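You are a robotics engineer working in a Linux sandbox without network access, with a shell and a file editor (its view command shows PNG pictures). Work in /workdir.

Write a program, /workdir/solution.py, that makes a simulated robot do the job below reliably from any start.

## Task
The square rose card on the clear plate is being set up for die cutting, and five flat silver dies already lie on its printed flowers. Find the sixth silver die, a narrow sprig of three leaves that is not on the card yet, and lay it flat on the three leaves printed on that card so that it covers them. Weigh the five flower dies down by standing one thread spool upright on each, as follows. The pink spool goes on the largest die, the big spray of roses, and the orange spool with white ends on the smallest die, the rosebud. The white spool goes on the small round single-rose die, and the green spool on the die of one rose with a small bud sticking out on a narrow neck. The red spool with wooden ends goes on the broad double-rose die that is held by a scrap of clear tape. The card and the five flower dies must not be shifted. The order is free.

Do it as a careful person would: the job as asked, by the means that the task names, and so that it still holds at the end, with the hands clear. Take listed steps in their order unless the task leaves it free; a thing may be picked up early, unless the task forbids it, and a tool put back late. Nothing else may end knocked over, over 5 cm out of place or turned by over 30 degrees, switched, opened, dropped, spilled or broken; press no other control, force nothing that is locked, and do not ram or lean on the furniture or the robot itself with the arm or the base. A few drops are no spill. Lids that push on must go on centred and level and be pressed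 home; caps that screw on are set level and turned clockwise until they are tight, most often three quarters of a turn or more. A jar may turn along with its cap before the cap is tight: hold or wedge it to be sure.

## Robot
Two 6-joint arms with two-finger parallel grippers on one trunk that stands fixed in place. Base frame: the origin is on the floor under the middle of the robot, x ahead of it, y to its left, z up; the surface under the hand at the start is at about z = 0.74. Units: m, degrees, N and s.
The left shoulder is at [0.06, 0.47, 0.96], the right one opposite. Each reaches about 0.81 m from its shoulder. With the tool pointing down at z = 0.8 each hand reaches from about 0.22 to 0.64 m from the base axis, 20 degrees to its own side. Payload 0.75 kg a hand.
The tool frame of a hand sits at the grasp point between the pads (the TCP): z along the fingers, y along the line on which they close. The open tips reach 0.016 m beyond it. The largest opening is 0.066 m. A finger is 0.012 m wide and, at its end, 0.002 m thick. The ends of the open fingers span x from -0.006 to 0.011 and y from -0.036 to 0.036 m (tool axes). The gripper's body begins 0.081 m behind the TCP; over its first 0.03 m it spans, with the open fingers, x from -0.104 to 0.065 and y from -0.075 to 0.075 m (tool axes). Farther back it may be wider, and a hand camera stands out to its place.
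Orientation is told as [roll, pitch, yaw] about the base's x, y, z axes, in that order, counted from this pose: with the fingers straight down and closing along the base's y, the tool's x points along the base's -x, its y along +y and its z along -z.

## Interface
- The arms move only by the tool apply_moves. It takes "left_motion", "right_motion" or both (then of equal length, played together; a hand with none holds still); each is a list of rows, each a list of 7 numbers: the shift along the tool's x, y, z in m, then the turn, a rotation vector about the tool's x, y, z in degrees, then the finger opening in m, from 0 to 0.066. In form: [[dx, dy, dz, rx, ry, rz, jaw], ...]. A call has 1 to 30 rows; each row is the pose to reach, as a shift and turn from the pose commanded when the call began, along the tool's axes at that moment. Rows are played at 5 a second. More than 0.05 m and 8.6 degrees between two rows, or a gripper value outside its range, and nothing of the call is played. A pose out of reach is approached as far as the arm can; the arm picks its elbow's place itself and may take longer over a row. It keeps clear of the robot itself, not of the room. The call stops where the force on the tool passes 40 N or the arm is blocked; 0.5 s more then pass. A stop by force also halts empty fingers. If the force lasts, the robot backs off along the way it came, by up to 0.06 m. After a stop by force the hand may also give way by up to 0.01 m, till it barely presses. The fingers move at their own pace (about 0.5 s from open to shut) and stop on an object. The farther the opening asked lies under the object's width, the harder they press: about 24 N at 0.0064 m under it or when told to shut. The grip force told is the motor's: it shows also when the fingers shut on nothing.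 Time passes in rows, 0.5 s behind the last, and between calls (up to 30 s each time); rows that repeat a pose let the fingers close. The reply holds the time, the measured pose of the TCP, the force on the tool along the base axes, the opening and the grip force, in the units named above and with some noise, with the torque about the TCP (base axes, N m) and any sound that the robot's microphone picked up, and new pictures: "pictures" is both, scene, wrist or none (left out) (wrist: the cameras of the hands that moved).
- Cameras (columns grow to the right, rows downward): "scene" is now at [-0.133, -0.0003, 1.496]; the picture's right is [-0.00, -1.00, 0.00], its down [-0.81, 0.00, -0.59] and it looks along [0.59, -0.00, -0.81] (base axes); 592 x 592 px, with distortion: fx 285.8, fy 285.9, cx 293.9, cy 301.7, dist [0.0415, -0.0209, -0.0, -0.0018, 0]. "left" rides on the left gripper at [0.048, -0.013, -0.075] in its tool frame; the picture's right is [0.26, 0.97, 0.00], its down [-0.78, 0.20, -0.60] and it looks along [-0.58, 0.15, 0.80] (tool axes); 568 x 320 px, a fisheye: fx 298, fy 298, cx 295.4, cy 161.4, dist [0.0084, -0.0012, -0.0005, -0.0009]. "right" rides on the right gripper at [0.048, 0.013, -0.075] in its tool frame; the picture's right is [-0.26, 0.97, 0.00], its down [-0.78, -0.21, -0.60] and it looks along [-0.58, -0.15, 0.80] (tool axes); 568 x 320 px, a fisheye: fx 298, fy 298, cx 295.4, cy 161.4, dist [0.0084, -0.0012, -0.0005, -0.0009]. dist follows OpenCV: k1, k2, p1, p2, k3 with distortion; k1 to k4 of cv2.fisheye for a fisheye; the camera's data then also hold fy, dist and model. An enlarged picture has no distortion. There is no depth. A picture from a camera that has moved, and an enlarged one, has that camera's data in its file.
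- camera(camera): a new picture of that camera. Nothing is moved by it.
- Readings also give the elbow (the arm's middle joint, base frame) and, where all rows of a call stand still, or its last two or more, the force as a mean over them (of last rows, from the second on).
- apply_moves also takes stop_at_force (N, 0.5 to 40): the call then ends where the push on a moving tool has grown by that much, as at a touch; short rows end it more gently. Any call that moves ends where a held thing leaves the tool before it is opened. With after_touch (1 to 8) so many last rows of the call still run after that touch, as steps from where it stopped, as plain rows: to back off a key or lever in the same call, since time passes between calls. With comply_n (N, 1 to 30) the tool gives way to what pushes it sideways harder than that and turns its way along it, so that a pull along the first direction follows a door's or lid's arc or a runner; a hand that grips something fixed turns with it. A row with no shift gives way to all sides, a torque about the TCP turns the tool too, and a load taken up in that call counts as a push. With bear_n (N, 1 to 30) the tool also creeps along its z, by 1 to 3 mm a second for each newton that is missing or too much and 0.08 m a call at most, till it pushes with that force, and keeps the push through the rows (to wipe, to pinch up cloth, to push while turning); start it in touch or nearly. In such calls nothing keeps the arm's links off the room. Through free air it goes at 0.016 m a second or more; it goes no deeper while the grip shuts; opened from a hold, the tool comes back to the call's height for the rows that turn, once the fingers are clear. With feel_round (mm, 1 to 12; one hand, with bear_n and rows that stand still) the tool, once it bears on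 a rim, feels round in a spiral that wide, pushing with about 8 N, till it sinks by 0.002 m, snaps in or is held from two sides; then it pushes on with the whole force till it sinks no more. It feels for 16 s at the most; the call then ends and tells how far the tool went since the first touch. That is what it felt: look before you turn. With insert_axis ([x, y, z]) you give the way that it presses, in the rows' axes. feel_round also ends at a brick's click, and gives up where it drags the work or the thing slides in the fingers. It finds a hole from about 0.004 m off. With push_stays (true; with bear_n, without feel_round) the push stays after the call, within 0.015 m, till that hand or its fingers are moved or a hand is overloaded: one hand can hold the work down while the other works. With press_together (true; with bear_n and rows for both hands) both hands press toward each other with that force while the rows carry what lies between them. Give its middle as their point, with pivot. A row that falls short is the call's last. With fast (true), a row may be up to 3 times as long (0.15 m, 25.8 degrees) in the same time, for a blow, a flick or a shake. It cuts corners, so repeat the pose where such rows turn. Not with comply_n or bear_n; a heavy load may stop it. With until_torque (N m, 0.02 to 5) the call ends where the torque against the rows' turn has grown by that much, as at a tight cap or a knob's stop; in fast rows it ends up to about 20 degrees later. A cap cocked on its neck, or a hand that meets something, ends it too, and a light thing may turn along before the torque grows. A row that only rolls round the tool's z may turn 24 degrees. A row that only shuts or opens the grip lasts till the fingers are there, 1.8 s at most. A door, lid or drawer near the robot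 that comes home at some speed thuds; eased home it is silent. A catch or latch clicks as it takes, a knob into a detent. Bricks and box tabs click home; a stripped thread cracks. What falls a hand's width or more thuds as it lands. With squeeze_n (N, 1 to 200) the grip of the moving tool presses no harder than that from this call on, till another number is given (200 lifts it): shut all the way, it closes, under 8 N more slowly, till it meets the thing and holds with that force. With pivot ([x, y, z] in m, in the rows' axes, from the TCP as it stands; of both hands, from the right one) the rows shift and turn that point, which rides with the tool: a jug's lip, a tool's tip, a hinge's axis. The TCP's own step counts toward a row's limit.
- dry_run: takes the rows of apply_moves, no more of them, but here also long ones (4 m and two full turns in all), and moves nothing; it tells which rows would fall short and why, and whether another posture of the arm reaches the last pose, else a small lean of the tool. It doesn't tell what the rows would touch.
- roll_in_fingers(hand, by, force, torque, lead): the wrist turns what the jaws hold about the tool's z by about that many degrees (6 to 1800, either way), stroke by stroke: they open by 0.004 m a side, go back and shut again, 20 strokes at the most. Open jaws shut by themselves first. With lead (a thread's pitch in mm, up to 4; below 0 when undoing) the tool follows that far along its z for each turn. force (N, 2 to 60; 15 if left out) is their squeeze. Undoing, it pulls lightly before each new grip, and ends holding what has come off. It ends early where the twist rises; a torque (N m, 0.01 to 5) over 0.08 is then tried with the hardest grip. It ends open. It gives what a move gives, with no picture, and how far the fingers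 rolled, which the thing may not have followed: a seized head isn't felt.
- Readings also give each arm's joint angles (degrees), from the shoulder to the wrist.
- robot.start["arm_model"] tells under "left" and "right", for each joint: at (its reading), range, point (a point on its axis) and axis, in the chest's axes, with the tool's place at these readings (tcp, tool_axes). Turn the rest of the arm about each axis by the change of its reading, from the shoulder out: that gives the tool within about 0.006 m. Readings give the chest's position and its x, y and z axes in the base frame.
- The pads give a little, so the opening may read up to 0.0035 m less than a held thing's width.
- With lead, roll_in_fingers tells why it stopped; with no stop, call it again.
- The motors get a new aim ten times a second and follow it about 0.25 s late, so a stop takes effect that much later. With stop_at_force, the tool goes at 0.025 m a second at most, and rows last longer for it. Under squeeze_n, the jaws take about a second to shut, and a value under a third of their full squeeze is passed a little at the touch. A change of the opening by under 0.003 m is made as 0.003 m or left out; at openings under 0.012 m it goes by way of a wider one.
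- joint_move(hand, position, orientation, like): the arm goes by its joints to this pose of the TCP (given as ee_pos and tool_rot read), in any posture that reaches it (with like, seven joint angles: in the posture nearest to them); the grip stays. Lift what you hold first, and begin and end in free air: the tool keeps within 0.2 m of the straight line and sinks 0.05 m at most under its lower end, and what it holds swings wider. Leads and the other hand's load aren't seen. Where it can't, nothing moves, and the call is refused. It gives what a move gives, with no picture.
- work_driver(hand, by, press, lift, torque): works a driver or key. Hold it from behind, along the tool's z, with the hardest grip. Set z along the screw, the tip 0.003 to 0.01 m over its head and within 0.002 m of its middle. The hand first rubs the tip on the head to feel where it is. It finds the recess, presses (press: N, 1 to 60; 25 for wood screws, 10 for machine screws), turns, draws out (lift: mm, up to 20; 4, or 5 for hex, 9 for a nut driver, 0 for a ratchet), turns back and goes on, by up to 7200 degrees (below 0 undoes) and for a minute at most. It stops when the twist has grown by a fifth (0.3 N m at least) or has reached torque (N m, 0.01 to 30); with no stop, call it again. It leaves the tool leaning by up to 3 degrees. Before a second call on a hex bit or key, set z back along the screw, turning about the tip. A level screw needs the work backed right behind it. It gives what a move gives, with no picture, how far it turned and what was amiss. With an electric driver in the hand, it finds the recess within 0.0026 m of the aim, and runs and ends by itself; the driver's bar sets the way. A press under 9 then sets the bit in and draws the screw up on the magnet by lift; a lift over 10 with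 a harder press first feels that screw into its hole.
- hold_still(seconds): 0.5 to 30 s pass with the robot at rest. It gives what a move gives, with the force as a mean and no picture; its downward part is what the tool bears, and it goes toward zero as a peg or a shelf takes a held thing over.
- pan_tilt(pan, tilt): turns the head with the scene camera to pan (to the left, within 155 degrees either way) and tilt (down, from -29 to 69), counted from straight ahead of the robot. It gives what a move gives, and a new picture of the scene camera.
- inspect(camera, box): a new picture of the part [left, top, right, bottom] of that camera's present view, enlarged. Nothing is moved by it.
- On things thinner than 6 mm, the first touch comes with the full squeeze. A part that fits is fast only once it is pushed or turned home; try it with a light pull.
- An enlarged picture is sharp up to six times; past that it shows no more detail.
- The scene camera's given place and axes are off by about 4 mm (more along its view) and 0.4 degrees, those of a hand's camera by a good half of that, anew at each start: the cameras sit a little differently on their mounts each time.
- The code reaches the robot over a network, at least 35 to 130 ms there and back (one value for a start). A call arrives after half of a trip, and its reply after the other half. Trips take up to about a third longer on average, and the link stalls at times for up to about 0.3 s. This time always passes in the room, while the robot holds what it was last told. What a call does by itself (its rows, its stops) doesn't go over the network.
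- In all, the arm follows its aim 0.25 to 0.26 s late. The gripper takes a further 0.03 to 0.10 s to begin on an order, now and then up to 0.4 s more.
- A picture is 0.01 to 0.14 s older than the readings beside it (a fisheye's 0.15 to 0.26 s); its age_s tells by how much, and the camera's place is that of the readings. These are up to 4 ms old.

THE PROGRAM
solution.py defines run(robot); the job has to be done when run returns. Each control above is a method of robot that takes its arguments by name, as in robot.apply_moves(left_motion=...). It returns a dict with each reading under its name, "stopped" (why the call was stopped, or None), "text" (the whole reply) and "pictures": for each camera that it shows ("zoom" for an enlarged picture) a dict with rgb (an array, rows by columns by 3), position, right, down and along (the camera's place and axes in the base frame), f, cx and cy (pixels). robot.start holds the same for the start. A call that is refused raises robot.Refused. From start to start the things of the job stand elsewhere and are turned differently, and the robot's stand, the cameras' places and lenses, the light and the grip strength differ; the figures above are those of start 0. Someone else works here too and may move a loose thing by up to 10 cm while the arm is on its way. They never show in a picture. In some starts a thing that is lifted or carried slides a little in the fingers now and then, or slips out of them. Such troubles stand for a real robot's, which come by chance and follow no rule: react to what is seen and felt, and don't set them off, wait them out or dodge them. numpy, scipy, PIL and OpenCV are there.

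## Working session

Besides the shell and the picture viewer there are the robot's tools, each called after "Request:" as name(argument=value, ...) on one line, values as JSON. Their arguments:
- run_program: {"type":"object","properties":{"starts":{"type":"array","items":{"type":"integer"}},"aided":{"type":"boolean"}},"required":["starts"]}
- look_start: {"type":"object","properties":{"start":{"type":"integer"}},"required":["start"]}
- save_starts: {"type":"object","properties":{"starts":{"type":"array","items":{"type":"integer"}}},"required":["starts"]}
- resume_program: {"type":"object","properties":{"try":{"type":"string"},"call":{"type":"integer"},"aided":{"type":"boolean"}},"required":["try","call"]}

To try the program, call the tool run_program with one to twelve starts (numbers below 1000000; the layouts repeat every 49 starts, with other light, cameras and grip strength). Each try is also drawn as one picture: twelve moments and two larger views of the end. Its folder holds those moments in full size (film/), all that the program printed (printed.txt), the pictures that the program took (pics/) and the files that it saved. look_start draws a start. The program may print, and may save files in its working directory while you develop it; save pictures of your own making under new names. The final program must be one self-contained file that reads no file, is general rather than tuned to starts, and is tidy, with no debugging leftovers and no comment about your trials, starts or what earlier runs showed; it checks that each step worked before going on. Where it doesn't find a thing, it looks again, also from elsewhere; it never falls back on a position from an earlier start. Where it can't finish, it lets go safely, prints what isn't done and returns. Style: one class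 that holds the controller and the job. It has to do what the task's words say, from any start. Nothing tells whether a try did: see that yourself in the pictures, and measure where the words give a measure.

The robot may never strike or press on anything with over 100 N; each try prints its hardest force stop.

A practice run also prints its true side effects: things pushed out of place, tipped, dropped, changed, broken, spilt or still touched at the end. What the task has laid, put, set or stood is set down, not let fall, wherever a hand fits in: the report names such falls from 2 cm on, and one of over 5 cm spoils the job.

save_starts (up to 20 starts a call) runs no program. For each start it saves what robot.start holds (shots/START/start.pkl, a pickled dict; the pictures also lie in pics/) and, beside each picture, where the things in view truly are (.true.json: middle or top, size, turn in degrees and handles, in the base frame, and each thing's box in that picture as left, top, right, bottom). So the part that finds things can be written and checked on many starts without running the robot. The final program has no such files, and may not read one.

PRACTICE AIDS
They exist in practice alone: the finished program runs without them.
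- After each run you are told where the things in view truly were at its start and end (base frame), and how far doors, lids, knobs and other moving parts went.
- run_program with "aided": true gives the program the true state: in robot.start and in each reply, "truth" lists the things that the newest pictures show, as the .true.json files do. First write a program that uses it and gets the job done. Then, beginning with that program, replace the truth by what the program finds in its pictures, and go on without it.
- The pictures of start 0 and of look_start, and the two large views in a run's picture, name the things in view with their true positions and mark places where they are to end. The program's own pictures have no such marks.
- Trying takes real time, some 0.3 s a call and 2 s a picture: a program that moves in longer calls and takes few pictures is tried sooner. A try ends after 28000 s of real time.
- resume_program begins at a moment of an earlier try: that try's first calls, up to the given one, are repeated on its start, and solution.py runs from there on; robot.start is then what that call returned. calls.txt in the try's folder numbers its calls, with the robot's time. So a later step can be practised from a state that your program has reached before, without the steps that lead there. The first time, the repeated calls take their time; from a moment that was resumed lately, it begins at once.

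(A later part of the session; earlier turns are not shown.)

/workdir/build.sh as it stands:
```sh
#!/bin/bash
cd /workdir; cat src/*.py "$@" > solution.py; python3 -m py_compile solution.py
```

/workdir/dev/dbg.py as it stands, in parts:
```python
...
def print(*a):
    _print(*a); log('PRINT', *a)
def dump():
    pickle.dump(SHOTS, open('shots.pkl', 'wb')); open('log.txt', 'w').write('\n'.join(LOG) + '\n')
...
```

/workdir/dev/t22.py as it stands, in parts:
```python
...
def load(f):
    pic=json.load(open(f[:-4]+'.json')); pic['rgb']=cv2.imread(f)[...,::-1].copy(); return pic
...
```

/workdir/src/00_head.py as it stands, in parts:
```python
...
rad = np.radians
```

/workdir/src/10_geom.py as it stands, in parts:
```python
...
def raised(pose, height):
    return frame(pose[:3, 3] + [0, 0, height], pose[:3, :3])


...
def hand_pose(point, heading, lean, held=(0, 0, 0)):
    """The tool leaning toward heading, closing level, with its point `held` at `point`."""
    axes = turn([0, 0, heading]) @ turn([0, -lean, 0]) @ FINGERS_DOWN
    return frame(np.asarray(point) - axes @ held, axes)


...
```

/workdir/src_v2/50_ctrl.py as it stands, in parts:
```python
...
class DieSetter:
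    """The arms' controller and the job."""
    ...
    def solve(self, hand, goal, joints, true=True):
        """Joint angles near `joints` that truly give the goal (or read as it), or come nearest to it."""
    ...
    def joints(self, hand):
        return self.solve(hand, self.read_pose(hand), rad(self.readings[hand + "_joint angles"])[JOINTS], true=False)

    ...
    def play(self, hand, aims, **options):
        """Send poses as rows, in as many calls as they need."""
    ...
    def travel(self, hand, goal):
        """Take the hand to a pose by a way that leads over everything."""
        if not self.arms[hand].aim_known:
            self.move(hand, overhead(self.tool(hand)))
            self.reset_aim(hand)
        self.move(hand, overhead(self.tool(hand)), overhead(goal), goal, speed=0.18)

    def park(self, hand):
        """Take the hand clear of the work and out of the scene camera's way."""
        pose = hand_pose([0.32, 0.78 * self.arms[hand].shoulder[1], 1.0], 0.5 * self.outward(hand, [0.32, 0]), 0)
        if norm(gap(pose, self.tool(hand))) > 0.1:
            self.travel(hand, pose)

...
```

```bash
cd /workdir && python - <<'EOF'
import pickle,numpy as np
np.set_printoptions(precision=2,suppress=True,linewidth=200)
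D=pickle.load(open('runs/033_start6/D.pkl','rb'))
a0,q0=D[0][1],D[0][2]
for t,a,q,r,p,f in D:
    print('%.1f'%t,(a-a0)[1:3],(q-q0)[1:3],'lead',a-q,np.array(p)*1000,f)
EOF
```

```text
13.5 [0. 0.] [0. 0.] lead [ 0.07 -0.35 -0.74  0.02  0.05  0.01] [527.7  38.9 881.3] [-22.0, 21.4, -2.9]
14.3 [0.15 0.  ] [ 0.26 -0.38] lead [ 0.05 -0.46 -0.36  0.03 -0.27 -0.01] [527.4  38.9 880.5] [-10.8, 11.2, 0.6]
15.1 [0.3 0. ] [ 0.08 -0.01] lead [ 0.08 -0.13 -0.73  0.02  0.22  0.02] [528.1  38.6 880.6] [2.2, 0.4, 4.2]
15.9 [0.45 0.  ] [0.   0.53] lead [ 0.07  0.1  -1.27  0.03  0.58  0.  ] [527.7  38.8 878.5] [4.6, -4.1, 5.2]
16.7 [0.6 0. ] [0.5  0.28] lead [ 0.07 -0.25 -1.02 -0.    0.53  0.11] [527.6  38.8 874.5] [-19.3, 19.4, -0.5]
17.4 [0.75 0.  ] [ 0.83 -0.01] lead [ 0.05 -0.43 -0.72  0.1   0.26  0.07] [527.4  39.2 872.4] [-10.7, 10.2, 1.0]
18.2 [0.9 0. ] [ 1.17 -0.43] lead [ 0.05 -0.62 -0.3   0.1  -0.11  0.07] [527.1  39.5 870.8] [-2.1, 2.8, 2.4]
19.0 [1.05 0.  ] [ 1.18 -0.45] lead [ 0.04 -0.48 -0.29  0.1  -0.02  0.06] [527.3  39.2 870.9] [-1.5, 3.4, 3.1]
19.8 [1.2 0. ] [ 1.23 -0.09] lead [ 0.02 -0.38 -0.64  0.11  0.29  0.04] [527.   39.2 868.4] [-14.8, 14.5, -0.4]
20.6 [1.35 0.  ] [1.19 0.03] lead [ 0.02 -0.19 -0.77  0.11  0.37  0.03] [526.9  39.2 868.2] [-4.5, 4.6, 4.1]
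21.4 [1.5 0. ] [ 2.19 -1.04] lead [ 0.03 -1.05  0.3  -0.08 -0.4  -0.  ] [526.1  39.3 862.9] [-23.8, 21.9, -1.6]
22.2 [1.65 0.  ] [ 2.19 -1.04] lead [ 0.03 -0.89  0.3  -0.08 -0.39 -0.  ] [526.1  39.3 862.9] [-8.4, 7.5, 2.9]
22.9 [1.8 0. ] [ 2.57 -1.63] lead [ 0.03 -1.13  0.9  -0.08 -0.71 -0.  ] [526.3  39.1 862. ] [-20.4, 18.4, -0.4]
23.7 [1.95 0.  ] [ 2.54 -0.9 ] lead [ 0.02 -0.95  0.16 -0.08 -0.2  -0.02] [525.7  39.5 858.3] [6.1, -5.6, 4.6]
24.5 [2.1 0. ] [ 2.5  -0.19] lead [ 0.05 -0.75 -0.54 -0.09  0.26  0.01] [525.3  40.2 854.9] [7.7, -7.9, 4.4]
25.5 [2.25 0.  ] [ 3.04 -1.39] lead [ 0.05 -1.14  0.66 -0.09 -0.7   0.01] [525.2  40.3 855.4] [-23.6, 20.9, -1.1]
26.3 [2.4 0. ] [ 3.13 -1.52] lead [ 0.06 -1.09  0.78 -0.1  -0.73  0.03] [525.4  40.3 855.1] [-10.6, 9.2, 2.9]
27.1 [2.55 0.  ] [ 3.14 -1.53] lead [ 0.04 -0.94  0.79 -0.09 -0.53  0.01] [525.8  39.7 855.2] [2.0, -1.0, 5.2]
27.9 [2.7 0. ] [ 3.14 -0.26] lead [ 0.04 -0.79 -0.48 -0.1   0.13  0.  ] [524.2  41.1 848.2] [-15.9, 15.2, 0.0]
28.6 [2.85 0.  ] [ 3.16 -0.55] lead [ 0.06 -0.66 -0.19 -0.1  -0.24  0.02] [524.1  41.4 849.4] [-19.9, 18.2, -0.7]
29.4 [3. 0.] [2.95 0.55] lead [ 0.05 -0.31 -1.29 -0.1   0.56  0.01] [523.5  41.9 845.7] [8.8, -7.2, 3.9]
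30.2 [3.15 0.  ] [ 3.91 -1.28] lead [ 0.02 -1.11  0.55  0.01 -0.62 -0.04] [523.9  41.5 845.2] [-22.6, 21.9, -0.4]
31.0 [3.3 0. ] [ 3.78 -0.51] lead [ 0.04 -0.83 -0.23 -0.02  0.02  0.08] [523.8  41.8 842.5] [7.9, -5.6, 4.4]
31.8 [3.45 0.  ] [ 3.71 -0.12] lead [-0.   -0.61 -0.61 -0.01  0.34  0.04] [523.4  41.6 841.2] [6.3, -5.7, 4.9]
32.6 [3.3 0. ] [ 3.87 -0.42] lead [ 0.01 -0.93 -0.32 -0.01  0.11  0.05] [523.4  41.7 841. ] [-1.4, -0.2, 1.7]
33.4 [3.15 0.  ] [ 4.19 -1.55] lead [ 0.01 -1.39  0.81 -0.01 -0.61  0.05] [524.1  41.1 843.7] [-23.9, 21.7, 0.2]
34.2 [3. 0.] [ 3.99 -1.11] lead [ 0.01 -1.34  0.37 -0.01 -0.17  0.05] [524.4  40.9 843.6] [7.2, -7.3, 3.9]
34.9 [2.85 0.  ] [ 4.07 -1.21] lead [ 0.02 -1.58  0.47 -0.01 -0.29  0.06] [524.3  41.1 843.2] [6.7, -7.3, 3.0]
35.7 [2.7 0. ] [ 4.34 -1.66] lead [ 0.03 -2.    0.93 -0.01 -0.57  0.07] [524.4  41.1 842.7] [8.3, -7.9, 1.5]
36.5 [2.55 0.  ] [ 4.35 -2.06] lead [ 0.04 -2.16  1.32 -0.1  -1.05  0.01] [524.1  41.2 844.6] [-9.7, 7.7, 0.3]
37.3 [2.4 0. ] [ 4.   -1.03] lead [ 0.06 -1.95  0.29 -0.12 -0.08  0.13] [524.5  41.  843.1] [14.0, -13.2, 1.4]
38.1 [2.25 0.  ] [ 4.3  -1.64] lead [ 0.04 -2.4   0.9  -0.02 -0.49  0.08] [524.7  41.  843.1] [-8.0, 8.3, -1.9]
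38.9 [2.1 0. ] [ 4.41 -2.14] lead [ 0.03 -2.66  1.4  -0.02 -0.98  0.07] [524.5  41.  844.5] [-14.3, 14.8, -3.4]
39.8 [1.95 0.  ] [ 4.44 -2.28] lead [ 0.02 -2.84  1.54 -0.02 -1.29  0.07] [524.   41.4 844.8] [-7.8, 7.1, -3.2]
40.5 [1.8 0. ] [ 4.27 -2.  ] lead [ 0.03 -2.82  1.27 -0.1  -0.99 -0.  ] [524.2  41.  845.3] [-2.2, 1.2, -2.1]
41.3 [1.65 0.  ] [ 4.   -0.83] lead [ 0.04 -2.71  0.1  -0.02 -0.08  0.09] [524.1  41.6 841.9] [22.9, -20.2, -1.7]
42.1 [1.5 0. ] [ 3.97 -0.72] lead [ 0.05 -2.82 -0.01 -0.02 -0.01  0.09] [524.1  41.7 841.7] [19.2, -16.4, -1.3]
42.9 [1.35 0.  ] [ 4.12 -1.08] lead [ 0.04 -3.13  0.35 -0.02 -0.31  0.09] [524.   41.7 841.9] [6.2, -6.1, -5.2]
43.7 [1.2 0. ] [ 3.95 -0.5 ] lead [ 0.02 -3.1  -0.23 -0.02 -0.1   0.06] [523.1  42.2 840.5] [26.9, -25.8, -1.3]
44.5 [1.05 0.  ] [ 4.07 -0.8 ] lead [ 0.02 -3.37  0.07 -0.02 -0.39  0.07] [523.   42.3 840.8] [-2.7, 1.5, -7.3]
45.3 [0.9 0. ] [ 4.3  -2.06] lead [ 0.04 -3.75  1.32 -0.02 -1.21  0.09] [524.   41.7 845.1] [-3.5, 3.8, -7.1]
46.1 [0.75 0.  ] [ 4.14 -1.81] lead [ 0.04 -3.75  1.08  0.19 -1.02  0.04] [524.5  42.1 845.5] [8.3, -8.9, -5.2]
46.9 [0.6 0. ] [ 3.38 -0.53] lead [ 0.04 -3.14 -0.21  0.19  0.    0.04] [524.9  41.8 847. ] [28.4, -25.4, -1.9]
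47.6 [0.45 0.  ] [ 3.02 -0.12] lead [ 0.03 -2.93 -0.61  0.19  0.05  0.03] [524.4  42.1 848.6] [27.7, -25.1, -1.4]
48.4 [0.3 0. ] [ 3.1  -0.34] lead [ 0.03 -3.15 -0.4   0.19 -0.09  0.03] [524.5  42.  848.9] [14.5, -14.7, -5.4]
49.2 [0.15 0.  ] [2.27 0.69] lead [ 0.02 -2.47 -1.42  0.2   0.51  0.01] [524.4  41.9 852.4] [28.1, -25.5, -1.9]
50.0 [0. 0.] [2.1  0.69] lead [-0.   -2.45 -1.43  0.2   0.54 -0.01] [524.6  41.5 854.3] [22.9, -21.6, -3.1]
50.8 [-0.15  0.  ] [2.27 0.07] lead [-0.01 -2.77 -0.81  0.2  -0.11 -0.01] [524.3  41.7 855.6] [-2.4, 2.0, -6.7]
51.6 [0. 0.] [ 2.27 -0.13] lead [ 0.05 -2.63 -0.61  0.09 -0.2   0.07] [524.7  41.6 856.7] [-2.2, 2.2, -5.8]
52.4 [0.15 0.  ] [ 2.24 -0.12] lead [ 0.05 -2.44 -0.62  0.09 -0.13  0.07] [524.9  41.4 857.1] [13.8, -12.6, -2.5]
53.2 [0.3 0. ] [1.83 1.08] lead [ 0.03 -1.88 -1.82  0.1   0.86  0.04] [524.7  41.3 855.2] [24.8, -22.9, -0.1]
54.0 [0.45 0.  ] [ 2.42 -1.26] lead [ 0.01 -2.33  0.53  0.1  -0.79  0.03] [525.6  40.2 861.4] [-11.7, 10.2, -5.3]
54.8 [0.6 0. ] [ 2.17 -0.83] lead [-0.   -1.93  0.1   0.1  -0.51  0.02] [525.5  40.2 861.8] [5.5, -5.7, 0.0]
55.5 [0.75 0.  ] [ 2.01 -0.54] lead [ 0.01 -1.62 -0.19  0.1  -0.28  0.03] [525.6  40.2 862. ] [-4.4, 3.1, -1.0]
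56.3 [0.9 0. ] [ 2.09 -0.05] lead [-0.01 -1.55 -0.69  0.11  0.29  0.01] [525.6  40.  858.6] [17.2, -14.7, 1.8]
57.1 [1.05 0.  ] [ 2.19 -0.12] lead [ 0.02 -1.5  -0.62 -0.    0.02  0.06] [524.9  40.5 857.7] [-12.6, 12.4, -3.6]
57.9 [1.2 0. ] [2.04 0.18] lead [ 0.01 -1.19 -0.92 -0.    0.27  0.05] [524.9  40.4 857.8] [-5.2, 4.2, -0.5]
58.7 [1.35 0.  ] [1.97 1.08] lead [-0.   -0.98 -1.82  0.    0.91  0.03] [524.2  40.9 853.6] [17.2, -15.2, 1.8]
59.5 [1.5 0. ] [2.06 0.46] lead [ 0.01 -0.92 -1.2  -0.1   0.38  0.07] [524.2  40.6 855.9] [-17.7, 16.0, -2.8]
60.3 [1.65 0.  ] [ 2.06 -0.07] lead [ 0.02 -0.76 -0.67 -0.11 -0.06  0.08] [524.5  40.4 858.8] [-21.5, 20.4, -1.9]
61.1 [1.8 0. ] [ 2.18 -0.32] lead [ 0.02 -0.73 -0.41 -0.11 -0.19  0.09] [524.7  40.3 858.9] [-1.7, 2.1, 2.8]
61.9 [1.95 0.  ] [ 2.15 -0.23] lead [ 0.02 -0.55 -0.51 -0.11 -0.03  0.08] [524.9  40.1 858.8] [-1.3, 1.8, 3.8]
62.7 [2.1 0. ] [ 2.44 -0.31] lead [ 0.01 -0.69 -0.43 -0.11 -0.02  0.08] [524.7  40.2 856.1] [-22.5, 21.4, -1.3]
63.5 [2.25 0.  ] [ 2.55 -0.53] lead [ 0.02 -0.66 -0.2  -0.11 -0.23  0.08] [524.6  40.3 856. ] [-4.8, 3.7, 2.8]
64.3 [2.4 0. ] [ 2.44 -0.12] lead [ 0.   -0.39 -0.62 -0.1   0.17  0.06] [524.6  40.1 855.1] [5.6, -5.8, 4.6]
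65.1 [2.55 0.  ] [ 3.19 -1.19] lead [ 0.02 -1.    0.45 -0.11 -0.54  0.08] [524.6  40.3 852.6] [-23.5, 21.7, -1.4]
65.9 [2.7 0. ] [ 2.96 -0.26] lead [ 0.02 -0.61 -0.47 -0.11  0.15  0.08] [524.3  40.6 850.2] [7.2, -6.9, 3.2]
66.7 [2.85 0.  ] [ 3.38 -0.9 ] lead [ 0.04 -0.88  0.16 -0.12 -0.37  0.11] [524.2  41.  849. ] [-23.8, 21.8, -1.3]
67.5 [3. 0.] [ 3.86 -1.66] lead [ 0.04 -1.22  0.93 -0.12 -0.75  0.11] [524.5  40.7 847.9] [-23.8, 22.0, -0.6]
68.3 [3.15 0.  ] [ 3.62 -1.15] lead [ 0.05 -0.82  0.41 -0.12 -0.28  0.12] [524.8  40.6 847.9] [3.0, -3.5, 4.1]
69.0 [3.3 0. ] [ 3.8  -1.34] lead [ 0.05 -0.85  0.6  -0.12 -0.29  0.12] [525.   40.4 847. ] [2.2, -2.1, 6.0]
69.8 [3.45 0.  ] [ 3.89 -1.22] lead [ 0.04 -0.8   0.48 -0.12 -0.17  0.11] [524.8  40.5 845.3] [-0.9, 0.9, 4.2]
70.6 [3.45 0.1 ] [ 3.95 -1.18] lead [ 0.06 -0.85  0.54 -0.12 -0.08  0.13] [525.   40.6 844.5] [3.6, -3.5, 5.1]
71.7 [3.45 0.2 ] [ 5.12 -2.75] lead [ 0.03 -2.02  2.21 -0.02 -1.38  0.08] [524.   41.5 840. ] [6.4, -4.6, 3.1]
72.5 [3.45 0.3 ] [ 4.77 -1.09] lead [ 0.02 -1.68  0.65 -0.02 -0.27  0.06] [522.9  42.3 834.8] [10.9, -9.1, 3.3]
73.3 [3.45 0.4 ] [ 4.69 -0.89] lead [ 0.02 -1.59  0.56 -0.02 -0.15  0.06] [522.8  42.4 834.6] [11.0, -9.3, 2.9]
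74.1 [3.45 0.5 ] [ 4.83 -0.19] lead [ 0.05 -1.74 -0.05 -0.03  0.09  0.09] [521.5  44.  829.1] [11.0, -10.4, 0.8]
75.1 [3.45 0.6 ] [4.6  0.61] lead [ 0.03 -1.5  -0.74 -0.02  0.45  0.07] [520.5  44.7 827.3] [-1.2, 2.0, -1.9]
75.8 [3.45 0.7 ] [4.73 0.3 ] lead [ 0.04 -1.63 -0.33 -0.13  0.08  0.1 ] [520.   44.8 827.4] [-13.3, 11.9, -3.1]
76.6 [3.45 0.8 ] [4.57 0.63] lead [ 0.04 -1.47 -0.57 -0.13  0.25  0.1 ] [519.8  45.  827.3] [15.1, -14.5, 2.0]
77.4 [3.45 0.9 ] [4.58 0.64] lead [ 0.03 -1.48 -0.47 -0.11  0.27 -0.  ] [519.8  45.  827.2] [2.7, -3.3, 0.4]
78.2 [3.45 1.  ] [ 4.8  -0.06] lead [ 0.01 -1.7   0.33 -0.03 -0.52  0.05] [519.4  45.4 828.4] [-19.0, 16.7, -1.1]
79.0 [3.45 1.1 ] [ 4.81 -0.32] lead [ 0.02 -1.71  0.69 -0.03 -0.66  0.07] [519.8  45.2 829.7] [2.9, -2.1, 2.0]
79.8 [3.45 1.2 ] [ 4.82 -0.3 ] lead [ 0.02 -1.72  0.76 -0.03 -0.63  0.07] [519.8  45.2 829.5] [2.7, -2.2, 1.3]
80.6 [3.45 1.3 ] [4.66 0.03] lead [ 0.03 -1.57  0.53 -0.03 -0.35  0.07] [519.9  45.2 829.4] [9.0, -8.6, 2.7]
81.3 [3.45 1.4 ] [4.59 1.22] lead [ 0.03 -1.49 -0.56 -0.03  0.26  0.07] [518.3  46.7 823.7] [15.8, -13.9, 1.0]
82.2 [3.45 1.5 ] [4.52 1.4 ] lead [ 0.03 -1.42 -0.63 -0.03  0.37  0.07] [518.2  46.8 823.5] [14.9, -13.5, 1.6]
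82.9 [3.45 1.6 ] [4.78 0.22] lead [ 0.04 -1.68  0.65 -0.03 -0.65  0.08] [518.5  46.6 826.9] [-19.5, 18.4, -1.4]
83.7 [3.45 1.5 ] [4.86 0.04] lead [ 0.04 -1.76  0.72 -0.03 -0.75  0.08] [518.6  46.5 827. ] [-18.6, 16.7, -1.7]
84.5 [3.45 1.4 ] [4.77 0.21] lead [ 0.03 -1.67  0.46 -0.12 -0.57 -0.01] [518.5  46.1 827.1] [3.6, -4.4, 1.6]
85.3 [3.45 1.3 ] [ 4.8  -0.03] lead [ 0.03 -1.7   0.59 -0.12 -0.58 -0.  ] [519.1  45.6 828.2] [-19.7, 18.1, -2.0]
86.1 [3.45 1.2 ] [ 4.81 -0.29] lead [ 0.03 -1.71  0.75 -0.12 -0.73 -0.  ] [519.4  45.3 829.5] [-19.8, 18.3, -2.2]
86.9 [3.45 1.1 ] [ 4.68 -0.04] lead [ 0.02 -1.58  0.4  -0.11 -0.61 -0.01] [519.2  45.4 829.5] [7.6, -7.0, 2.1]
87.7 [3.45 1.  ] [4.46 1.91] lead [ 0.04 -1.36 -1.64 -0.03  0.92  0.07] [518.3  46.8 821.5] [19.3, -16.4, -0.1]
88.4 [3.45 0.9 ] [4.53 1.75] lead [ 0.02 -1.43 -1.59 -0.03  0.83  0.06] [518.3  46.6 821.6] [0.7, 0.1, -2.7]
89.2 [3.45 0.8 ] [4.72 1.04] lead [ 0.01 -1.63 -0.97 -0.03  0.31  0.05] [518.6  46.2 823.3] [-12.7, 13.7, -2.8]
90.0 [3.45 0.7 ] [4.66 0.53] lead [ 0.02 -1.56 -0.56 -0.03  0.04  0.06] [519.5  45.5 826.8] [-15.6, 14.8, -3.7]
90.8 [3.45 0.6 ] [ 4.79 -0.22] lead [-0.   -1.69  0.08 -0.02 -0.38  0.04] [520.1  44.6 829.5] [-17.9, 16.6, -2.8]
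91.6 [3.45 0.5 ] [ 5.19 -2.25] lead [-0.02 -2.09  2.01 -0.02 -1.5   0.03] [521.9  42.7 836.2] [-20.1, 19.2, -0.8]
92.4 [3.45 0.4 ] [ 4.72 -0.32] lead [ 0.   -1.63 -0.02 -0.12 -0.14  0.07] [520.9  43.5 830.9] [14.0, -14.3, 1.4]
93.2 [3.45 0.3 ] [ 5.   -0.97] lead [-0.   -1.91  0.53 -0.12 -0.51  0.06] [521.2  43.1 831.4] [-16.4, 15.3, -1.5]
94.0 [3.45 0.2 ] [ 5.05 -1.5 ] lead [-0.02 -1.95  0.96 -0.12 -0.8   0.04] [521.7  42.4 833.8] [-17.0, 17.0, -2.8]
94.7 [3.45 0.1 ] [ 5.25 -2.35] lead [-0.   -2.15  1.71 -0.12 -1.25  0.06] [522.6  41.8 836.3] [-18.9, 17.9, -2.1]
95.6 [3.45 0.  ] [ 5.13 -2.8 ] lead [-0.01 -2.04  2.06 -0.12 -1.61  0.06] [523.   41.4 840. ] [-6.7, 5.6, 0.6]
96.4 [3.45 0.1 ] [ 4.95 -1.78] lead [ 0.   -1.85  1.14 -0.12 -0.78  0.07] [522.8  41.7 836.6] [10.8, -8.8, 3.1]
97.2 [3.45 0.2 ] [ 4.91 -1.64] lead [-0.01 -1.81  1.1  -0.12 -0.68  0.06] [522.7  41.7 836.3] [10.1, -8.5, 3.6]
98.0 [3.45 0.3 ] [ 4.74 -0.69] lead [ 0.   -1.64  0.26 -0.12 -0.2   0.06] [521.7  42.7 832.9] [13.4, -12.1, 3.5]
98.8 [3.45 0.4 ] [4.74 0.06] lead [ 0.01 -1.64 -0.39 -0.12  0.15  0.07] [520.6  43.8 828.7] [16.5, -14.7, 0.8]
99.7 [3.45 0.5 ] [4.84 0.6 ] lead [-0.02 -1.74 -0.83 -0.12  0.29  0.04] [519.1  44.8 824.6] [-8.4, 8.6, -3.1]
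100.5 [3.45 0.6 ] [4.81 0.17] lead [-0.01 -1.72 -0.3  -0.02  0.03  0.03] [520.   44.6 827.2] [-14.3, 13.9, -3.6]
101.2 [3.45 0.7 ] [4.73 0.32] lead [-0.01 -1.63 -0.35 -0.02  0.1   0.03] [519.9  44.7 827.3] [7.2, -6.8, 0.9]
102.0 [3.45 0.8 ] [4.58 1.08] lead [ 0.02 -1.48 -1.02 -0.02  0.61  0.05] [519.5  45.4 824.8] [17.2, -15.7, 1.2]
102.8 [3.45 0.9 ] [4.61 1.02] lead [ 0.02 -1.51 -0.86 -0.13  0.48  0.09] [519.1  45.4 824.8] [-4.1, 2.1, -1.8]
103.6 [3.45 1.  ] [4.56 1.08] lead [ 0.03 -1.47 -0.82 -0.13  0.5   0.09] [519.1  45.5 824.9] [3.4, -3.7, -1.8]
104.4 [3.45 1.1 ] [4.52 1.16] lead [ 0.07 -1.43 -0.8  -0.24  0.54  0.16] [519.1  45.6 824.9] [9.1, -9.8, 0.7]
105.2 [3.45 1.2 ] [4.68 0.75] lead [ 0.04 -1.58 -0.29 -0.13 -0.12  0.1 ] [518.3  46.3 825.2] [-16.5, 17.0, -2.6]
106.0 [3.45 1.3 ] [4.63 0.8 ] lead [ 0.04 -1.54 -0.24 -0.14 -0.11  0.11] [518.3  46.4 825.4] [3.4, -2.7, 0.9]
106.8 [3.45 1.4 ] [4.64 0.82] lead [ 0.04 -1.54 -0.15 -0.14 -0.09  0.11] [518.3  46.4 825.3] [1.0, -3.3, 0.1]
107.5 [3.45 1.5 ] [4.62 1.21] lead [ 0.03 -1.52 -0.44 -0.14  0.07  0.1 ] [517.6  46.9 823.4] [14.9, -13.4, 1.1]
108.3 [3.45 1.6 ] [4.5 1.6] lead [ 0.05 -1.41 -0.74 -0.14  0.35  0.11] [517.5  47.2 822.5] [8.9, -8.2, 0.9]
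```

```bash
cd /workdir && cat > dev/x6.py <<'EOF'

def _run(robot):
    J = DieSetter(robot); hand = 'left'; D = []
    J.park('right'); J.park('left')
    arm = J.arms[hand]
    for lean in (8, 30):
        J.travel(hand, hand_pose([0.51, 0.04, 0.83], rad(-42), rad(lean)))
        def rec(tag):
            D.append((tag, J.readings['t'], np.degrees(J.solve(hand, arm.command, J.joints(hand), true=False)), np.degrees(J.joints(hand)), J.readings[hand + '_joint angles'], J.readings[hand + '_ee_pos'], J.readings[hand + '_wrist_force']))
        rec('start')
        for _ in range(5):
            J.readings = robot.hold_still(seconds=0.7); rec('hold')
        for _ in range(6):
            J.play(hand, [arm.command]); rec('zero1')
        for _ in range(5):
            J.play(hand, [arm.command] * 5); rec('zero5')
        for _ in range(8):
            J.play(hand, [raised(arm.command, -0.001)]); rec('dz1')
        for _ in range(8):
            J.play(hand, [raised(arm.command, -0.001)] * 5); rec('dz5')
    pickle.dump(D, open('D.pkl', 'wb'))
EOF
./build.sh dev/dbg.py dev/x6.py
```

```text
(no output)
```

Request:
run_program(starts=[6], aided=true)

```text
start 6: the program ran to its end; ended at 93 s after 72 calls; force stops 0; side effects: none; picture: runs/034_start6/film.png
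truly, at the start (base frame, m): leaf trio die middle [0.521, -0.251, 0.837], turned -90.0 degrees; leaves printed on the pink topper top [0.525, -0.056, 0.746], turned -92.0 degrees; thread spool middle [0.322, 0.175, 0.762], turned -95.0 degrees; rose spray die middle [0.47, 0.021, 0.746], turned -92.0 degrees; thread spool middle [0.333, -0.134, 0.762], turned 92.0 degrees; rose and bud die middle [0.444, -0.038, 0.746], turned -92.0 degrees; thread spool middle [0.315, 0.113, 0.762], turned -155.0 degrees; double rose die middle [0.528, 0.043, 0.746], turned -92.0 degrees; thread spool middle [0.401, 0.232, 0.762], turned -82.0 degrees; single rose die middle [0.54, -0.014, 0.746], turned -92.0 degrees; thread spool middle [0.306, -0.06, 0.762], turned -43.0 degrees; rosebud die middle [0.492, -0.048, 0.746], turned -92.0 degrees; bead jar lid middle [0.52, -0.25, 0.829], turned -90.0 degrees; lamp head middle [0.627, 0.163, 1.196], turned to -0.0 degrees (shut 0.0, open 60.0); bead jar middle [0.52, -0.25, 0.786], turned -90.0 degrees; brown non-stick liner middle [0.474, 0.034, 0.74], turned -90.0 degrees
truly, at the end (base frame, m): leaf trio die middle [0.521, -0.251, 0.837], turned -90.0 degrees; leaves printed on the pink topper top [0.525, -0.056, 0.746], turned -92.0 degrees; thread spool middle [0.322, 0.175, 0.762], turned -95.0 degrees; rose spray die middle [0.47, 0.021, 0.746], turned -92.0 degrees; thread spool middle [0.333, -0.134, 0.762], turned 92.0 degrees; rose and bud die middle [0.444, -0.038, 0.746], turned -92.0 degrees; thread spool middle [0.315, 0.113, 0.762], turned -155.0 degrees; double rose die middle [0.528, 0.043, 0.746], turned -92.0 degrees; thread spool middle [0.401, 0.232, 0.762], turned -82.0 degrees; single rose die middle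 [0.54, -0.014, 0.746], turned -92.0 degrees; thread spool middle [0.306, -0.06, 0.762], turned -43.0 degrees; rosebud die middle [0.492, -0.048, 0.746], turned -92.0 degrees; pink silicone mat middle [0.508, 0.012, 0.741], turned -90.0 degrees; pink rose topper card middle [0.489, 0.001, 0.746], turned -92.0 degrees; brown non-stick liner middle [0.474, 0.034, 0.74], turned -90.0 degrees; scored cutting plate middle [0.468, 0.001, 0.744], turned -91.0 degrees
truly, parts that move: lamp head turns from 0 (shut) to 60 (open) degrees: -0 at the start, -0 to -0 on the way, -0 at the end
```

```bash
cd /workdir && python - <<'EOF'
import pickle,numpy as np
np.set_printoptions(precision=2,suppress=True,linewidth=200)
D=pickle.load(open('runs/034_start6/D.pkl','rb'))
for tag,t,a,q,r,p,f in D:
    print(tag,'%.1f'%t,q[[1,2,4]],'lead',(a-q)[[0,1,2,4]],np.array(p)*1000,f)
EOF
```

```text
start 13.1 [62.48 29.83 78.84] lead [ 0.06  0.52 -1.89  0.66] [510.7  38.5 836.2] [-1.3, 2.1, 4.7]
hold 14.3 [62.58 29.82 78.84] lead [ 0.05  0.41 -1.88  0.66] [510.5  38.6 835.1] [-8.0, 8.5, 3.4]
hold 15.6 [62.78 29.47 79.1 ] lead [ 0.04  0.21 -1.53  0.4 ] [510.4  38.5 834.8] [-7.8, 7.6, 3.2]
hold 16.9 [62.79 29.54 79.01] lead [ 0.03  0.2  -1.6   0.49] [510.3  38.4 834.3] [-6.7, 6.2, 2.9]
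hold 18.2 [62.84 29.49 79.02] lead [ 0.02  0.15 -1.55  0.48] [510.3  38.3 834.1] [-6.7, 7.2, 2.8]
hold 19.5 [62.81 29.61 78.93] lead [ 0.01  0.19 -1.67  0.57] [510.2  38.3 833.8] [-7.3, 7.3, 2.7]
zero1 20.3 [62.81 29.61 78.93] lead [ 0.03  0.19 -1.67  0.57] [510.3  38.4 833.8] [-6.9, 6.9, 3.4]
zero1 21.1 [62.77 29.71 78.87] lead [ 0.03  0.23 -1.77  0.63] [510.2  38.4 833.7] [-6.3, 6.8, 3.4]
zero1 21.9 [62.77 29.74 78.84] lead [ 0.03  0.22 -1.79  0.66] [510.2  38.4 833.5] [-6.4, 6.1, 3.4]
zero1 22.6 [62.77 29.75 78.82] lead [ 0.01  0.22 -1.81  0.68] [510.1  38.3 833.4] [-6.8, 6.5, 3.0]
zero1 23.5 [62.98 29.39 79.07] lead [-0.    0.01 -1.45  0.43] [510.   38.2 833.1] [-5.8, 5.6, 2.3]
zero1 24.2 [62.98 29.42 79.04] lead [-0.    0.01 -1.48  0.46] [510.   38.2 832.9] [-6.3, 7.4, 3.0]
zero5 25.9 [62.95 29.53 78.97] lead [-0.01  0.04 -1.59  0.53] [509.9  38.2 832.7] [-5.9, 6.0, 2.9]
zero5 27.4 [62.95 29.56 78.93] lead [-0.01  0.04 -1.62  0.57] [509.9  38.2 832.5] [-5.6, 5.0, 2.1]
zero5 29.0 [62.96 29.6  78.88] lead [-0.01  0.03 -1.66  0.61] [509.9  38.2 832.2] [-5.8, 6.0, 1.7]
zero5 30.6 [63.17 29.26 79.12] lead [-0.03 -0.18 -1.31  0.38] [509.7  38.  831.8] [-4.3, 4.8, 2.4]
zero5 32.2 [63.13 29.37 79.05] lead [-0.04 -0.14 -1.42  0.45] [509.6  38.  831.6] [-5.2, 5.8, 2.1]
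dz1 33.0 [63.14 29.39 79.01] lead [-0.04 -0.13 -1.28  0.3 ] [509.6  38.  831.4] [-1.1, 2.1, 4.1]
dz1 33.8 [63.22 29.23 79.1 ] lead [-0.04 -0.2  -0.95  0.05] [509.7  37.9 831.4] [-19.7, 18.5, 1.3]
dz1 34.6 [63.26 29.41 78.98] lead [-0.01 -0.23 -0.98 -0.01] [509.6  38.3 830. ] [-17.7, 16.4, 2.0]
dz1 35.4 [63.01 30.28 78.06] lead [-0.04  0.04 -1.68  0.73] [510.   38.  828.2] [7.4, -7.2, 4.6]
dz1 36.2 [63.06 30.22 78.07] lead [-0.04  0.01 -1.47  0.55] [510.1  38.  828. ] [-9.2, 8.6, 2.8]
dz1 37.0 [63.1  30.15 78.09] lead [-0.03 -0.01 -1.26  0.35] [510.2  38.  827.9] [-9.2, 7.8, 2.8]
dz1 37.8 [63.07 30.25 78.02] lead [-0.02  0.04 -1.21  0.26] [510.2  38.1 827.7] [-7.1, 6.9, 3.0]
dz1 38.5 [63.24 30.2  77.81] lead [-0.04 -0.1  -1.01  0.3 ] [510.5  37.6 826.3] [5.6, -5.4, 4.8]
dz5 40.1 [63.11 30.58 77.46] lead [-0.03  0.05 -1.25  0.48] [510.6  37.6 825.7] [0.0, 0.5, 3.4]
dz5 41.7 [63.22 30.77 77.36] lead [-0.02 -0.03 -1.3   0.42] [510.2  38.1 823.5] [5.1, -4.5, 4.4]
dz5 43.3 [63.34 30.76 77.35] lead [-0.04 -0.12 -1.16  0.27] [509.9  38.1 822.2] [-10.8, 11.3, 4.1]
dz5 44.9 [63.21 31.1  77.05] lead [-0.05  0.04 -1.37  0.41] [509.9  38.  821.9] [-6.5, 6.2, 2.8]
dz5 46.5 [63.41 31.11 76.83] lead [-0.04 -0.14 -1.24  0.47] [510.1  37.9 819.7] [-11.8, 11.2, 2.2]
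dz5 48.1 [63.34 31.4  76.51] lead [-0.03 -0.03 -1.41  0.63] [510.3  37.9 819. ] [6.1, -5.3, 4.9]
dz5 49.7 [63.36 31.57 76.23] lead [-0.02 -0.01 -1.46  0.75] [510.6  37.8 818. ] [4.9, -4.8, 3.8]
dz5 51.3 [63.34 31.69 76.12] lead [-0.01  0.04 -1.46  0.71] [510.6  37.9 817.5] [-4.7, 5.1, 4.7]
start 54.3 [44.07 71.63 34.26] lead [ 0.02 -0.09 -1.2  -0.01] [510.3  41.3 831. ] [-13.7, 12.0, 4.1]
hold 55.6 [44.12 71.48 34.36] lead [ 0.03 -0.15 -1.06 -0.11] [510.7  41.2 831.2] [-12.2, 10.6, 3.9]
hold 56.9 [44.12 71.52 34.22] lead [ 0.03 -0.14 -1.1   0.03] [510.9  41.1 831.2] [-11.8, 10.3, 4.3]
hold 58.2 [44.16 71.44 34.26] lead [ 0.04 -0.19 -1.02 -0.01] [511.1  41.  831.2] [-10.6, 10.5, 3.4]
hold 59.5 [44.15 71.48 34.13] lead [ 0.05 -0.18 -1.05  0.12] [511.3  40.9 831.3] [-9.9, 7.4, 3.0]
hold 60.8 [44.17 71.42 34.17] lead [ 0.06 -0.19 -0.99  0.08] [511.5  40.9 831.4] [-9.1, 8.2, 4.0]
zero1 61.5 [44.21 71.37 34.18] lead [ 0.06 -0.23 -0.94  0.07] [511.6  40.8 831.3] [-7.5, 7.1, 4.2]
zero1 62.3 [44.22 71.34 34.2 ] lead [ 0.07 -0.25 -0.92  0.05] [511.7  40.8 831.3] [-7.9, 5.7, 3.9]
zero1 63.1 [44.23 71.32 34.21] lead [ 0.08 -0.26 -0.89  0.04] [511.8  40.8 831.3] [-8.6, 6.1, 2.9]
zero1 64.0 [44.26 71.29 34.21] lead [ 0.08 -0.28 -0.87  0.04] [511.9  40.8 831.2] [-7.3, 6.3, 3.0]
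zero1 64.8 [44.27 71.27 34.22] lead [ 0.09 -0.3  -0.84  0.03] [512.   40.8 831.2] [-6.9, 5.5, 3.6]
zero1 65.5 [44.28 71.27 34.21] lead [ 0.09 -0.31 -0.84  0.04] [512.   40.8 831.1] [-6.8, 5.8, 2.6]
zero5 67.2 [44.32 71.22 34.22] lead [ 0.07 -0.34 -0.79  0.03] [512.   40.6 831. ] [-6.4, 5.0, 2.8]
zero5 68.7 [44.34 71.2  34.22] lead [ 0.08 -0.37 -0.77  0.03] [512.1  40.6 830.9] [-5.1, 5.5, 3.0]
zero5 70.3 [44.37 71.17 34.21] lead [ 0.09 -0.4  -0.75  0.04] [512.2  40.6 830.7] [-5.0, 4.1, 3.4]
zero5 71.9 [44.4  71.15 34.21] lead [ 0.1  -0.42 -0.72  0.04] [512.3  40.6 830.6] [-4.4, 4.7, 3.5]
zero5 73.5 [44.41 71.18 34.16] lead [ 0.14 -0.44 -0.76  0.09] [512.5  40.9 830.3] [-4.5, 4.0, 3.4]
dz1 74.3 [44.43 71.15 34.18] lead [ 0.11 -0.36 -0.69 -0.06] [512.6  40.9 830.3] [-8.3, 7.8, 3.5]
dz1 75.1 [44.46 71.13 34.17] lead [ 0.11 -0.31 -0.63 -0.17] [512.7  40.9 830.1] [-8.0, 7.7, 4.5]
dz1 75.9 [44.51 71.07 33.99] lead [ 0.09 -0.26 -0.54 -0.11] [513.1  40.2 830.3] [-3.6, 4.1, 4.9]
dz1 76.7 [44.69 71.19 33.69] lead [ 0.1  -0.35 -0.62  0.06] [513.1  40.4 828.1] [-5.4, 4.7, 4.3]
dz1 77.5 [44.7  71.21 33.44] lead [ 0.14 -0.27 -0.61  0.18] [513.5  40.  828.2] [-0.8, 2.1, 5.2]
dz1 78.3 [44.73 71.29 33.25] lead [ 0.12 -0.21 -0.65  0.25] [513.6  39.9 827.8] [2.6, -2.3, 6.3]
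dz1 79.1 [44.79 71.24 33.23] lead [ 0.12 -0.17 -0.58  0.14] [513.7  39.8 827.5] [3.0, -2.5, 4.9]
dz1 79.9 [44.81 71.22 33.23] lead [ 0.11 -0.1  -0.52  0.01] [513.7  39.7 827.4] [3.5, -2.0, 5.1]
dz5 81.5 [44.9  71.4  32.96] lead [ 0.09 -0.1  -0.67  0.16] [513.3  39.8 825.7] [0.7, 0.8, 3.7]
dz5 83.0 [45.13 71.39 32.94] lead [ 0.09 -0.24 -0.63  0.06] [513.   40.1 823.3] [-2.7, 2.9, 4.9]
dz5 84.6 [45.17 71.49 32.81] lead [ 0.11 -0.18 -0.7   0.07] [513.   40.4 822.5] [-3.9, 4.3, 4.5]
dz5 86.2 [45.34 71.41 32.71] lead [ 0.08 -0.25 -0.6   0.04] [513.   40.  821.3] [-2.4, 3.5, 4.8]
dz5 87.8 [45.52 71.45 32.6 ] lead [ 0.07 -0.34 -0.61  0.04] [512.7  40.1 819.3] [-6.8, 5.4, 5.4]
dz5 89.4 [45.55 71.43 32.58] lead [ 0.08 -0.28 -0.56 -0.07] [512.8  40.1 819.1] [-5.5, 5.1, 5.1]
dz5 91.0 [45.83 71.38 32.55] lead [ 0.1  -0.46 -0.49 -0.16] [512.7  40.5 816.4] [-10.5, 10.5, 4.1]
dz5 92.6 [45.88 71.33 32.25] lead [ 0.09 -0.42 -0.41  0.02] [513.4  39.7 816.7] [-1.2, 2.2, 5.1]
```

```bash
cd /workdir && cat dev/t16.py; cat dev/lib.py | head -30; python - <<'EOF'
import json,glob
for s in range(0,49):
    t=json.load(open(glob.glob('/workdir/shots/%d/pics/*scene.true.json'%s)[0] if glob.glob('/workdir/shots/%d/pics/*scene.true.json'%s) else glob.glob('/workdir/shots/%d/*scene*.true.json'%s)[0]))
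    T=t if isinstance(t,list) else t.get('things',t)
    d={x['name']:x for x in T}
    print(s, d['single rose die']['centre'], [x['centre'][:2] for x in T if x['name']=='thread spool'])
EOF
```

```text
import sys,glob,json; sys.path[:0]=['/workdir','/workdir/dev']
from solution import *
import builtins
class R: pass
for n in map(int,sys.argv[1:]) if sys.argv[1:] else range(49):
    r=R(); r.start=pickle.load(open(f'shots/{n}/start.pkl','rb')); r.n=0; j=DieSetter(r)
    T=json.load(open(glob.glob(f'shots/{n}/pics/*scene.true.json')[0])); T=T if isinstance(T,list) else T['things']
    pr=np.array([t for t in T if t['name'].startswith('leaves')][0]['top']); c=pr+[-0.0364,0.0568,0]; c[2]=CARD_Z; j.card=flat(c,rad(-2)); j.jar=pr+[-0.005,-0.194,0]
    S=[np.r_[t['centre'][:2],TABLE_Z] for t in T if t['name']=='thread spool']; j.spools=dict(zip(['pink','green','red','white','orange'],S)); o=[]; t0=time.time()
    goal=j.card@LEAF_ON_CARD; P=j.easiest('right',goal@LEAF_PINCH,range(22,40,2))
    Q=flat([*(pr+[-0.012,-0.2,0])[:2],LID_Z],rad(28))@inv(goal)@P
    for k in SPOOLS:
        while not j.stands(k):
            p=j.route(k); o.append('%s%s%4.1f l%2.0f'%(k[0].upper(),p.hand[0],p.cost,np.degrees(np.arccos(-p.held[2,2])))); j.spools[k]=p.goal
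    if len(o)>5 or max(float(x[2:6]) for x in o)>5 or n<3: builtins.print(n,c[:2]*1000,'leaf %.0f %.1f %.1f'%(np.degrees(np.arccos(-P[2,2])),j.strain('right',P),j.strain('right',Q)),'|'.join(o),'%.1fs'%(time.time()-t0))
import numpy as np, pickle, cv2, time
from scipy.spatial.transform import Rotation as Rot
R0=np.diag([-1.,1,-1])
def rot(rpy): return Rot.from_euler('xyz',rpy,degrees=True).as_matrix()@R0
def rpy(R): return Rot.from_matrix(R@R0).as_euler('xyz',degrees=True)
def T(p,R):
    M=np.eye(4); M[:3,:3]=R; M[:3,3]=p; return M
def rv(R): return Rot.from_matrix(R).as_rotvec()
def ex(v): return Rot.from_rotvec(v).as_matrix()
def pose(p,head,tilt,roll=0):
    return T(p,ex([0,0,np.radians(head)])@ex([0,-np.radians(tilt),0])@R0@ex([0,0,np.radians(roll)]))
J=[0,1,3,4,5,6]
class Kin:
    def __init__(s,start,h):
        m=start['arm_model'][h]; c=np.array(start['chest position']); c=np.array([0,0,0.96])
        s.at=np.radians(np.array(m['at'])[J]); s.pt=np.array(m['point'])[J]+c; s.ax=np.array(m['axis'])[J]
        s.ax/=np.linalg.norm(s.ax,axis=1)[:,None]
        s.rng=np.radians(np.array(m['range'])[J])
        R=Rot.from_matrix(np.array(m['tool_axes']).T).as_matrix()
        s.M=T(np.array(m['tcp'])+c,R)
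    def fk(s,q,jac=False):
        M=np.eye(4); A=[];P=[]
        for i in range(6):
            A.append(M[:3,:3]@s.ax[i]); P.append(M[:3,:3]@s.pt[i]+M[:3,3])
            R=ex(s.ax[i]*(q[i]-s.at[i])); M=M@T(s.pt[i]-R@s.pt[i],R)
        M=M@s.M
        if not jac: return M
        A=np.array(A);P=np.array(P)
        return M,np.vstack([np.cross(A,M[:3,3]-P).T,A.T])
    def ik(s,G,q):
0 [0.54, -0.014, 0.746] [[0.334, 0.247], [0.329, -0.163], [0.329, 0.17], [0.403, 0.25], [0.296, -0.067]]
1 [0.54, -0.064, 0.746] [[0.371, 0.183], [0.313, -0.165], [0.29, 0.135], [0.43, 0.183], [0.299, -0.075]]
2 [0.49, -0.014, 0.746] [[0.263, 0.217], [0.255, -0.078], [0.243, 0.069], [0.289, 0.153], [0.269, -0.019]]
3 [0.54, 0.036, 0.746] [[0.334, 0.269], [0.316, -0.114], [0.334, 0.149], [0.452, 0.262], [0.308, 0.052]]
4 [0.49, -0.064, 0.746] [[0.242, 0.082], [0.276, -0.217], [0.27, 0.018], [0.38, 0.198], [0.263, -0.121]]
5 [0.54, -0.014, 0.746] [[0.296, 0.212], [0.348, -0.177], [0.324, 0.148], [0.388, 0.229], [0.313, -0.041]]
6 [0.54, -0.014, 0.746] [[0.322, 0.175], [0.333, -0.134], [0.315, 0.113], [0.401, 0.232], [0.306, -0.06]]
7 [0.49, -0.014, 0.746] [[0.283, 0.24], [0.277, -0.088], [0.283, 0.156], [0.344, 0.209], [0.275, -0.02]]
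8 [0.59, 0.036, 0.746] [[0.364, 0.29], [0.364, -0.053], [0.358, 0.125], [0.425, 0.296], [0.352, 0.052]]
9 [0.54, -0.014, 0.746] [[0.309, 0.158], [0.311, -0.162], [0.331, 0.089], [0.369, 0.201], [0.304, -0.014]]
10 [0.54, -0.014, 0.746] [[0.331, 0.206], [0.3, -0.18], [0.297, 0.086], [0.388, 0.231], [0.317, -0.051]]
11 [0.49, 0.036, 0.746] [[0.245, 0.265], [0.262, -0.062], [0.247, 0.197], [0.317, 0.298], [0.256, 0.049]]
12 [0.54, -0.014, 0.746] [[0.297, 0.15], [0.301, -0.076], [0.333, 0.064], [0.387, 0.22], [0.327, -0.008]]
13 [0.49, -0.014, 0.746] [[0.256, 0.239], [0.274, -0.098], [0.273, 0.122], [0.328, 0.206], [0.279, -0.018]]
14 [0.54, 0.036, 0.746] [[0.341, 0.208], [0.342, -0.074], [0.319, 0.156], [0.384, 0.297], [0.335, 0.039]]
15 [0.59, -0.064, 0.746] [[0.397, 0.192], [0.367, -0.222], [0.367, 0.071], [0.482, 0.156], [0.353, -0.064]]
16 [0.54, -0.014, 0.746] [[0.333, 0.184], [0.331, -0.144], [0.325, 0.129], [0.416, 0.229], [0.307, -0.07]]
17 [0.54, 0.036, 0.746] [[0.304, 0.233], [0.317, -0.065], [0.319, 0.109], [0.445, 0.268], [0.324, -0.007]]
18 [0.54, -0.014, 0.746] [[0.305, 0.242], [0.375, -0.178], [0.315, 0.129], [0.441, 0.226], [0.331, -0.085]]
19 [0.49, -0.064, 0.746] [[0.322, 0.156], [0.266, -0.169], [0.246, 0.07], [0.395, 0.196], [0.283, -0.07]]
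20 [0.49, -0.014, 0.746] [[0.27, 0.17], [0.283, -0.068], [0.245, 0.061], [0.37, 0.227], [0.276, -0.016]]
21 [0.59, 0.036, 0.746] [[0.36, 0.264], [0.356, -0.016], [0.382, 0.143], [0.421, 0.297], [0.368, 0.041]]
22 [0.54, -0.014, 0.746] [[0.307, 0.159], [0.328, -0.166], [0.32, 0.059], [0.391, 0.243], [0.322, -0.07]]
23 [0.49, -0.014, 0.746] [[0.276, 0.148], [0.247, -0.12], [0.255, 0.088], [0.317, 0.209], [0.275, -0.015]]
24 [0.54, -0.014, 0.746] [[0.294, 0.19], [0.33, -0.178], [0.338, 0.102], [0.358, 0.223], [0.334, -0.079]]
25 [0.59, -0.064, 0.746] [[0.399, 0.155], [0.436, -0.228], [0.382, 0.078], [0.452, 0.145], [0.352, -0.136]]
26 [0.54, 0.036, 0.746] [[0.304, 0.199], [0.386, -0.129], [0.297, 0.143], [0.402, 0.276], [0.299, -0.01]]
27 [0.49, -0.014, 0.746] [[0.27, 0.235], [0.286, -0.17], [0.28, 0.144], [0.347, 0.199], [0.261, -0.076]]
28 [0.59, -0.064, 0.746] [[0.366, 0.103], [0.387, -0.183], [0.375, 0.038], [0.49, 0.15], [0.38, -0.123]]
29 [0.54, 0.036, 0.746] [[0.297, 0.275], [0.342, -0.119], [0.296, 0.158], [0.361, 0.28], [0.316, -0.072]]
30 [0.59, 0.036, 0.746] [[0.354, 0.289], [0.373, -0.11], [0.364, 0.183], [0.501, 0.265], [0.356, 0.002]]
31 [0.54, -0.014, 0.746] [[0.299, 0.227], [0.337, -0.175], [0.325, 0.092], [0.399, 0.222], [0.301, -0.008]]
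32 [0.54, -0.014, 0.746] [[0.295, 0.174], [0.363, -0.174], [0.321, 0.075], [0.441, 0.248], [0.323, -0.015]]
33 [0.54, -0.014, 0.746] [[0.318, 0.22], [0.337, -0.173], [0.306, 0.119], [0.441, 0.21], [0.322, -0.023]]
34 [0.59, 0.036, 0.746] [[0.356, 0.227], [0.385, -0.113], [0.345, 0.123], [0.486, 0.299], [0.382, 0.022]]
35 [0.54, -0.064, 0.746] [[0.336, 0.083], [0.302, -0.226], [0.332, 0.027], [0.391, 0.18], [0.317, -0.128]]
36 [0.49, -0.014, 0.746] [[0.302, 0.22], [0.25, -0.103], [0.242, 0.161], [0.355, 0.244], [0.26, -0.012]]
37 [0.49, 0.036, 0.746] [[0.257, 0.269], [0.332, -0.12], [0.244, 0.169], [0.373, 0.282], [0.268, -0.03]]
38 [0.54, 0.036, 0.746] [[0.309, 0.266], [0.336, -0.033], [0.295, 0.158], [0.36, 0.283], [0.335, 0.029]]
39 [0.49, -0.014, 0.746] [[0.264, 0.235], [0.286, -0.178], [0.252, 0.091], [0.379, 0.224], [0.265, -0.098]]
40 [0.54, -0.014, 0.746] [[0.314, 0.242], [0.315, -0.164], [0.308, 0.088], [0.333, 0.154], [0.306, -0.047]]
41 [0.54, -0.014, 0.746] [[0.373, 0.201], [0.334, -0.113], [0.307, 0.07], [0.446, 0.232], [0.297, -0.002]]
42 [0.49, -0.014, 0.746] [[0.245, 0.242], [0.292, -0.102], [0.259, 0.067], [0.363, 0.239], [0.257, -0.005]]
43 [0.54, -0.064, 0.746] [[0.325, 0.094], [0.335, -0.2], [0.295, 0.018], [0.42, 0.196], [0.329, -0.088]]
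44 [0.54, 0.036, 0.746] [[0.318, 0.298], [0.305, -0.129], [0.331, 0.142], [0.45, 0.293], [0.311, -0.024]]
45 [0.54, 0.036, 0.746] [[0.342, 0.287], [0.338, -0.068], [0.319, 0.186], [0.418, 0.28], [0.31, 0.002]]
46 [0.59, 0.036, 0.746] [[0.35, 0.235], [0.344, -0.118], [0.377, 0.111], [0.416, 0.271], [0.361, -0.034]]
47 [0.54, -0.064, 0.746] [[0.341, 0.162], [0.3, -0.122], [0.306, 0.027], [0.394, 0.195], [0.321, -0.065]]
48 [0.54, -0.014, 0.746] [[0.335, 0.189], [0.329, -0.172], [0.325, 0.13], [0.448, 0.239], [0.295, -0.03]]
```

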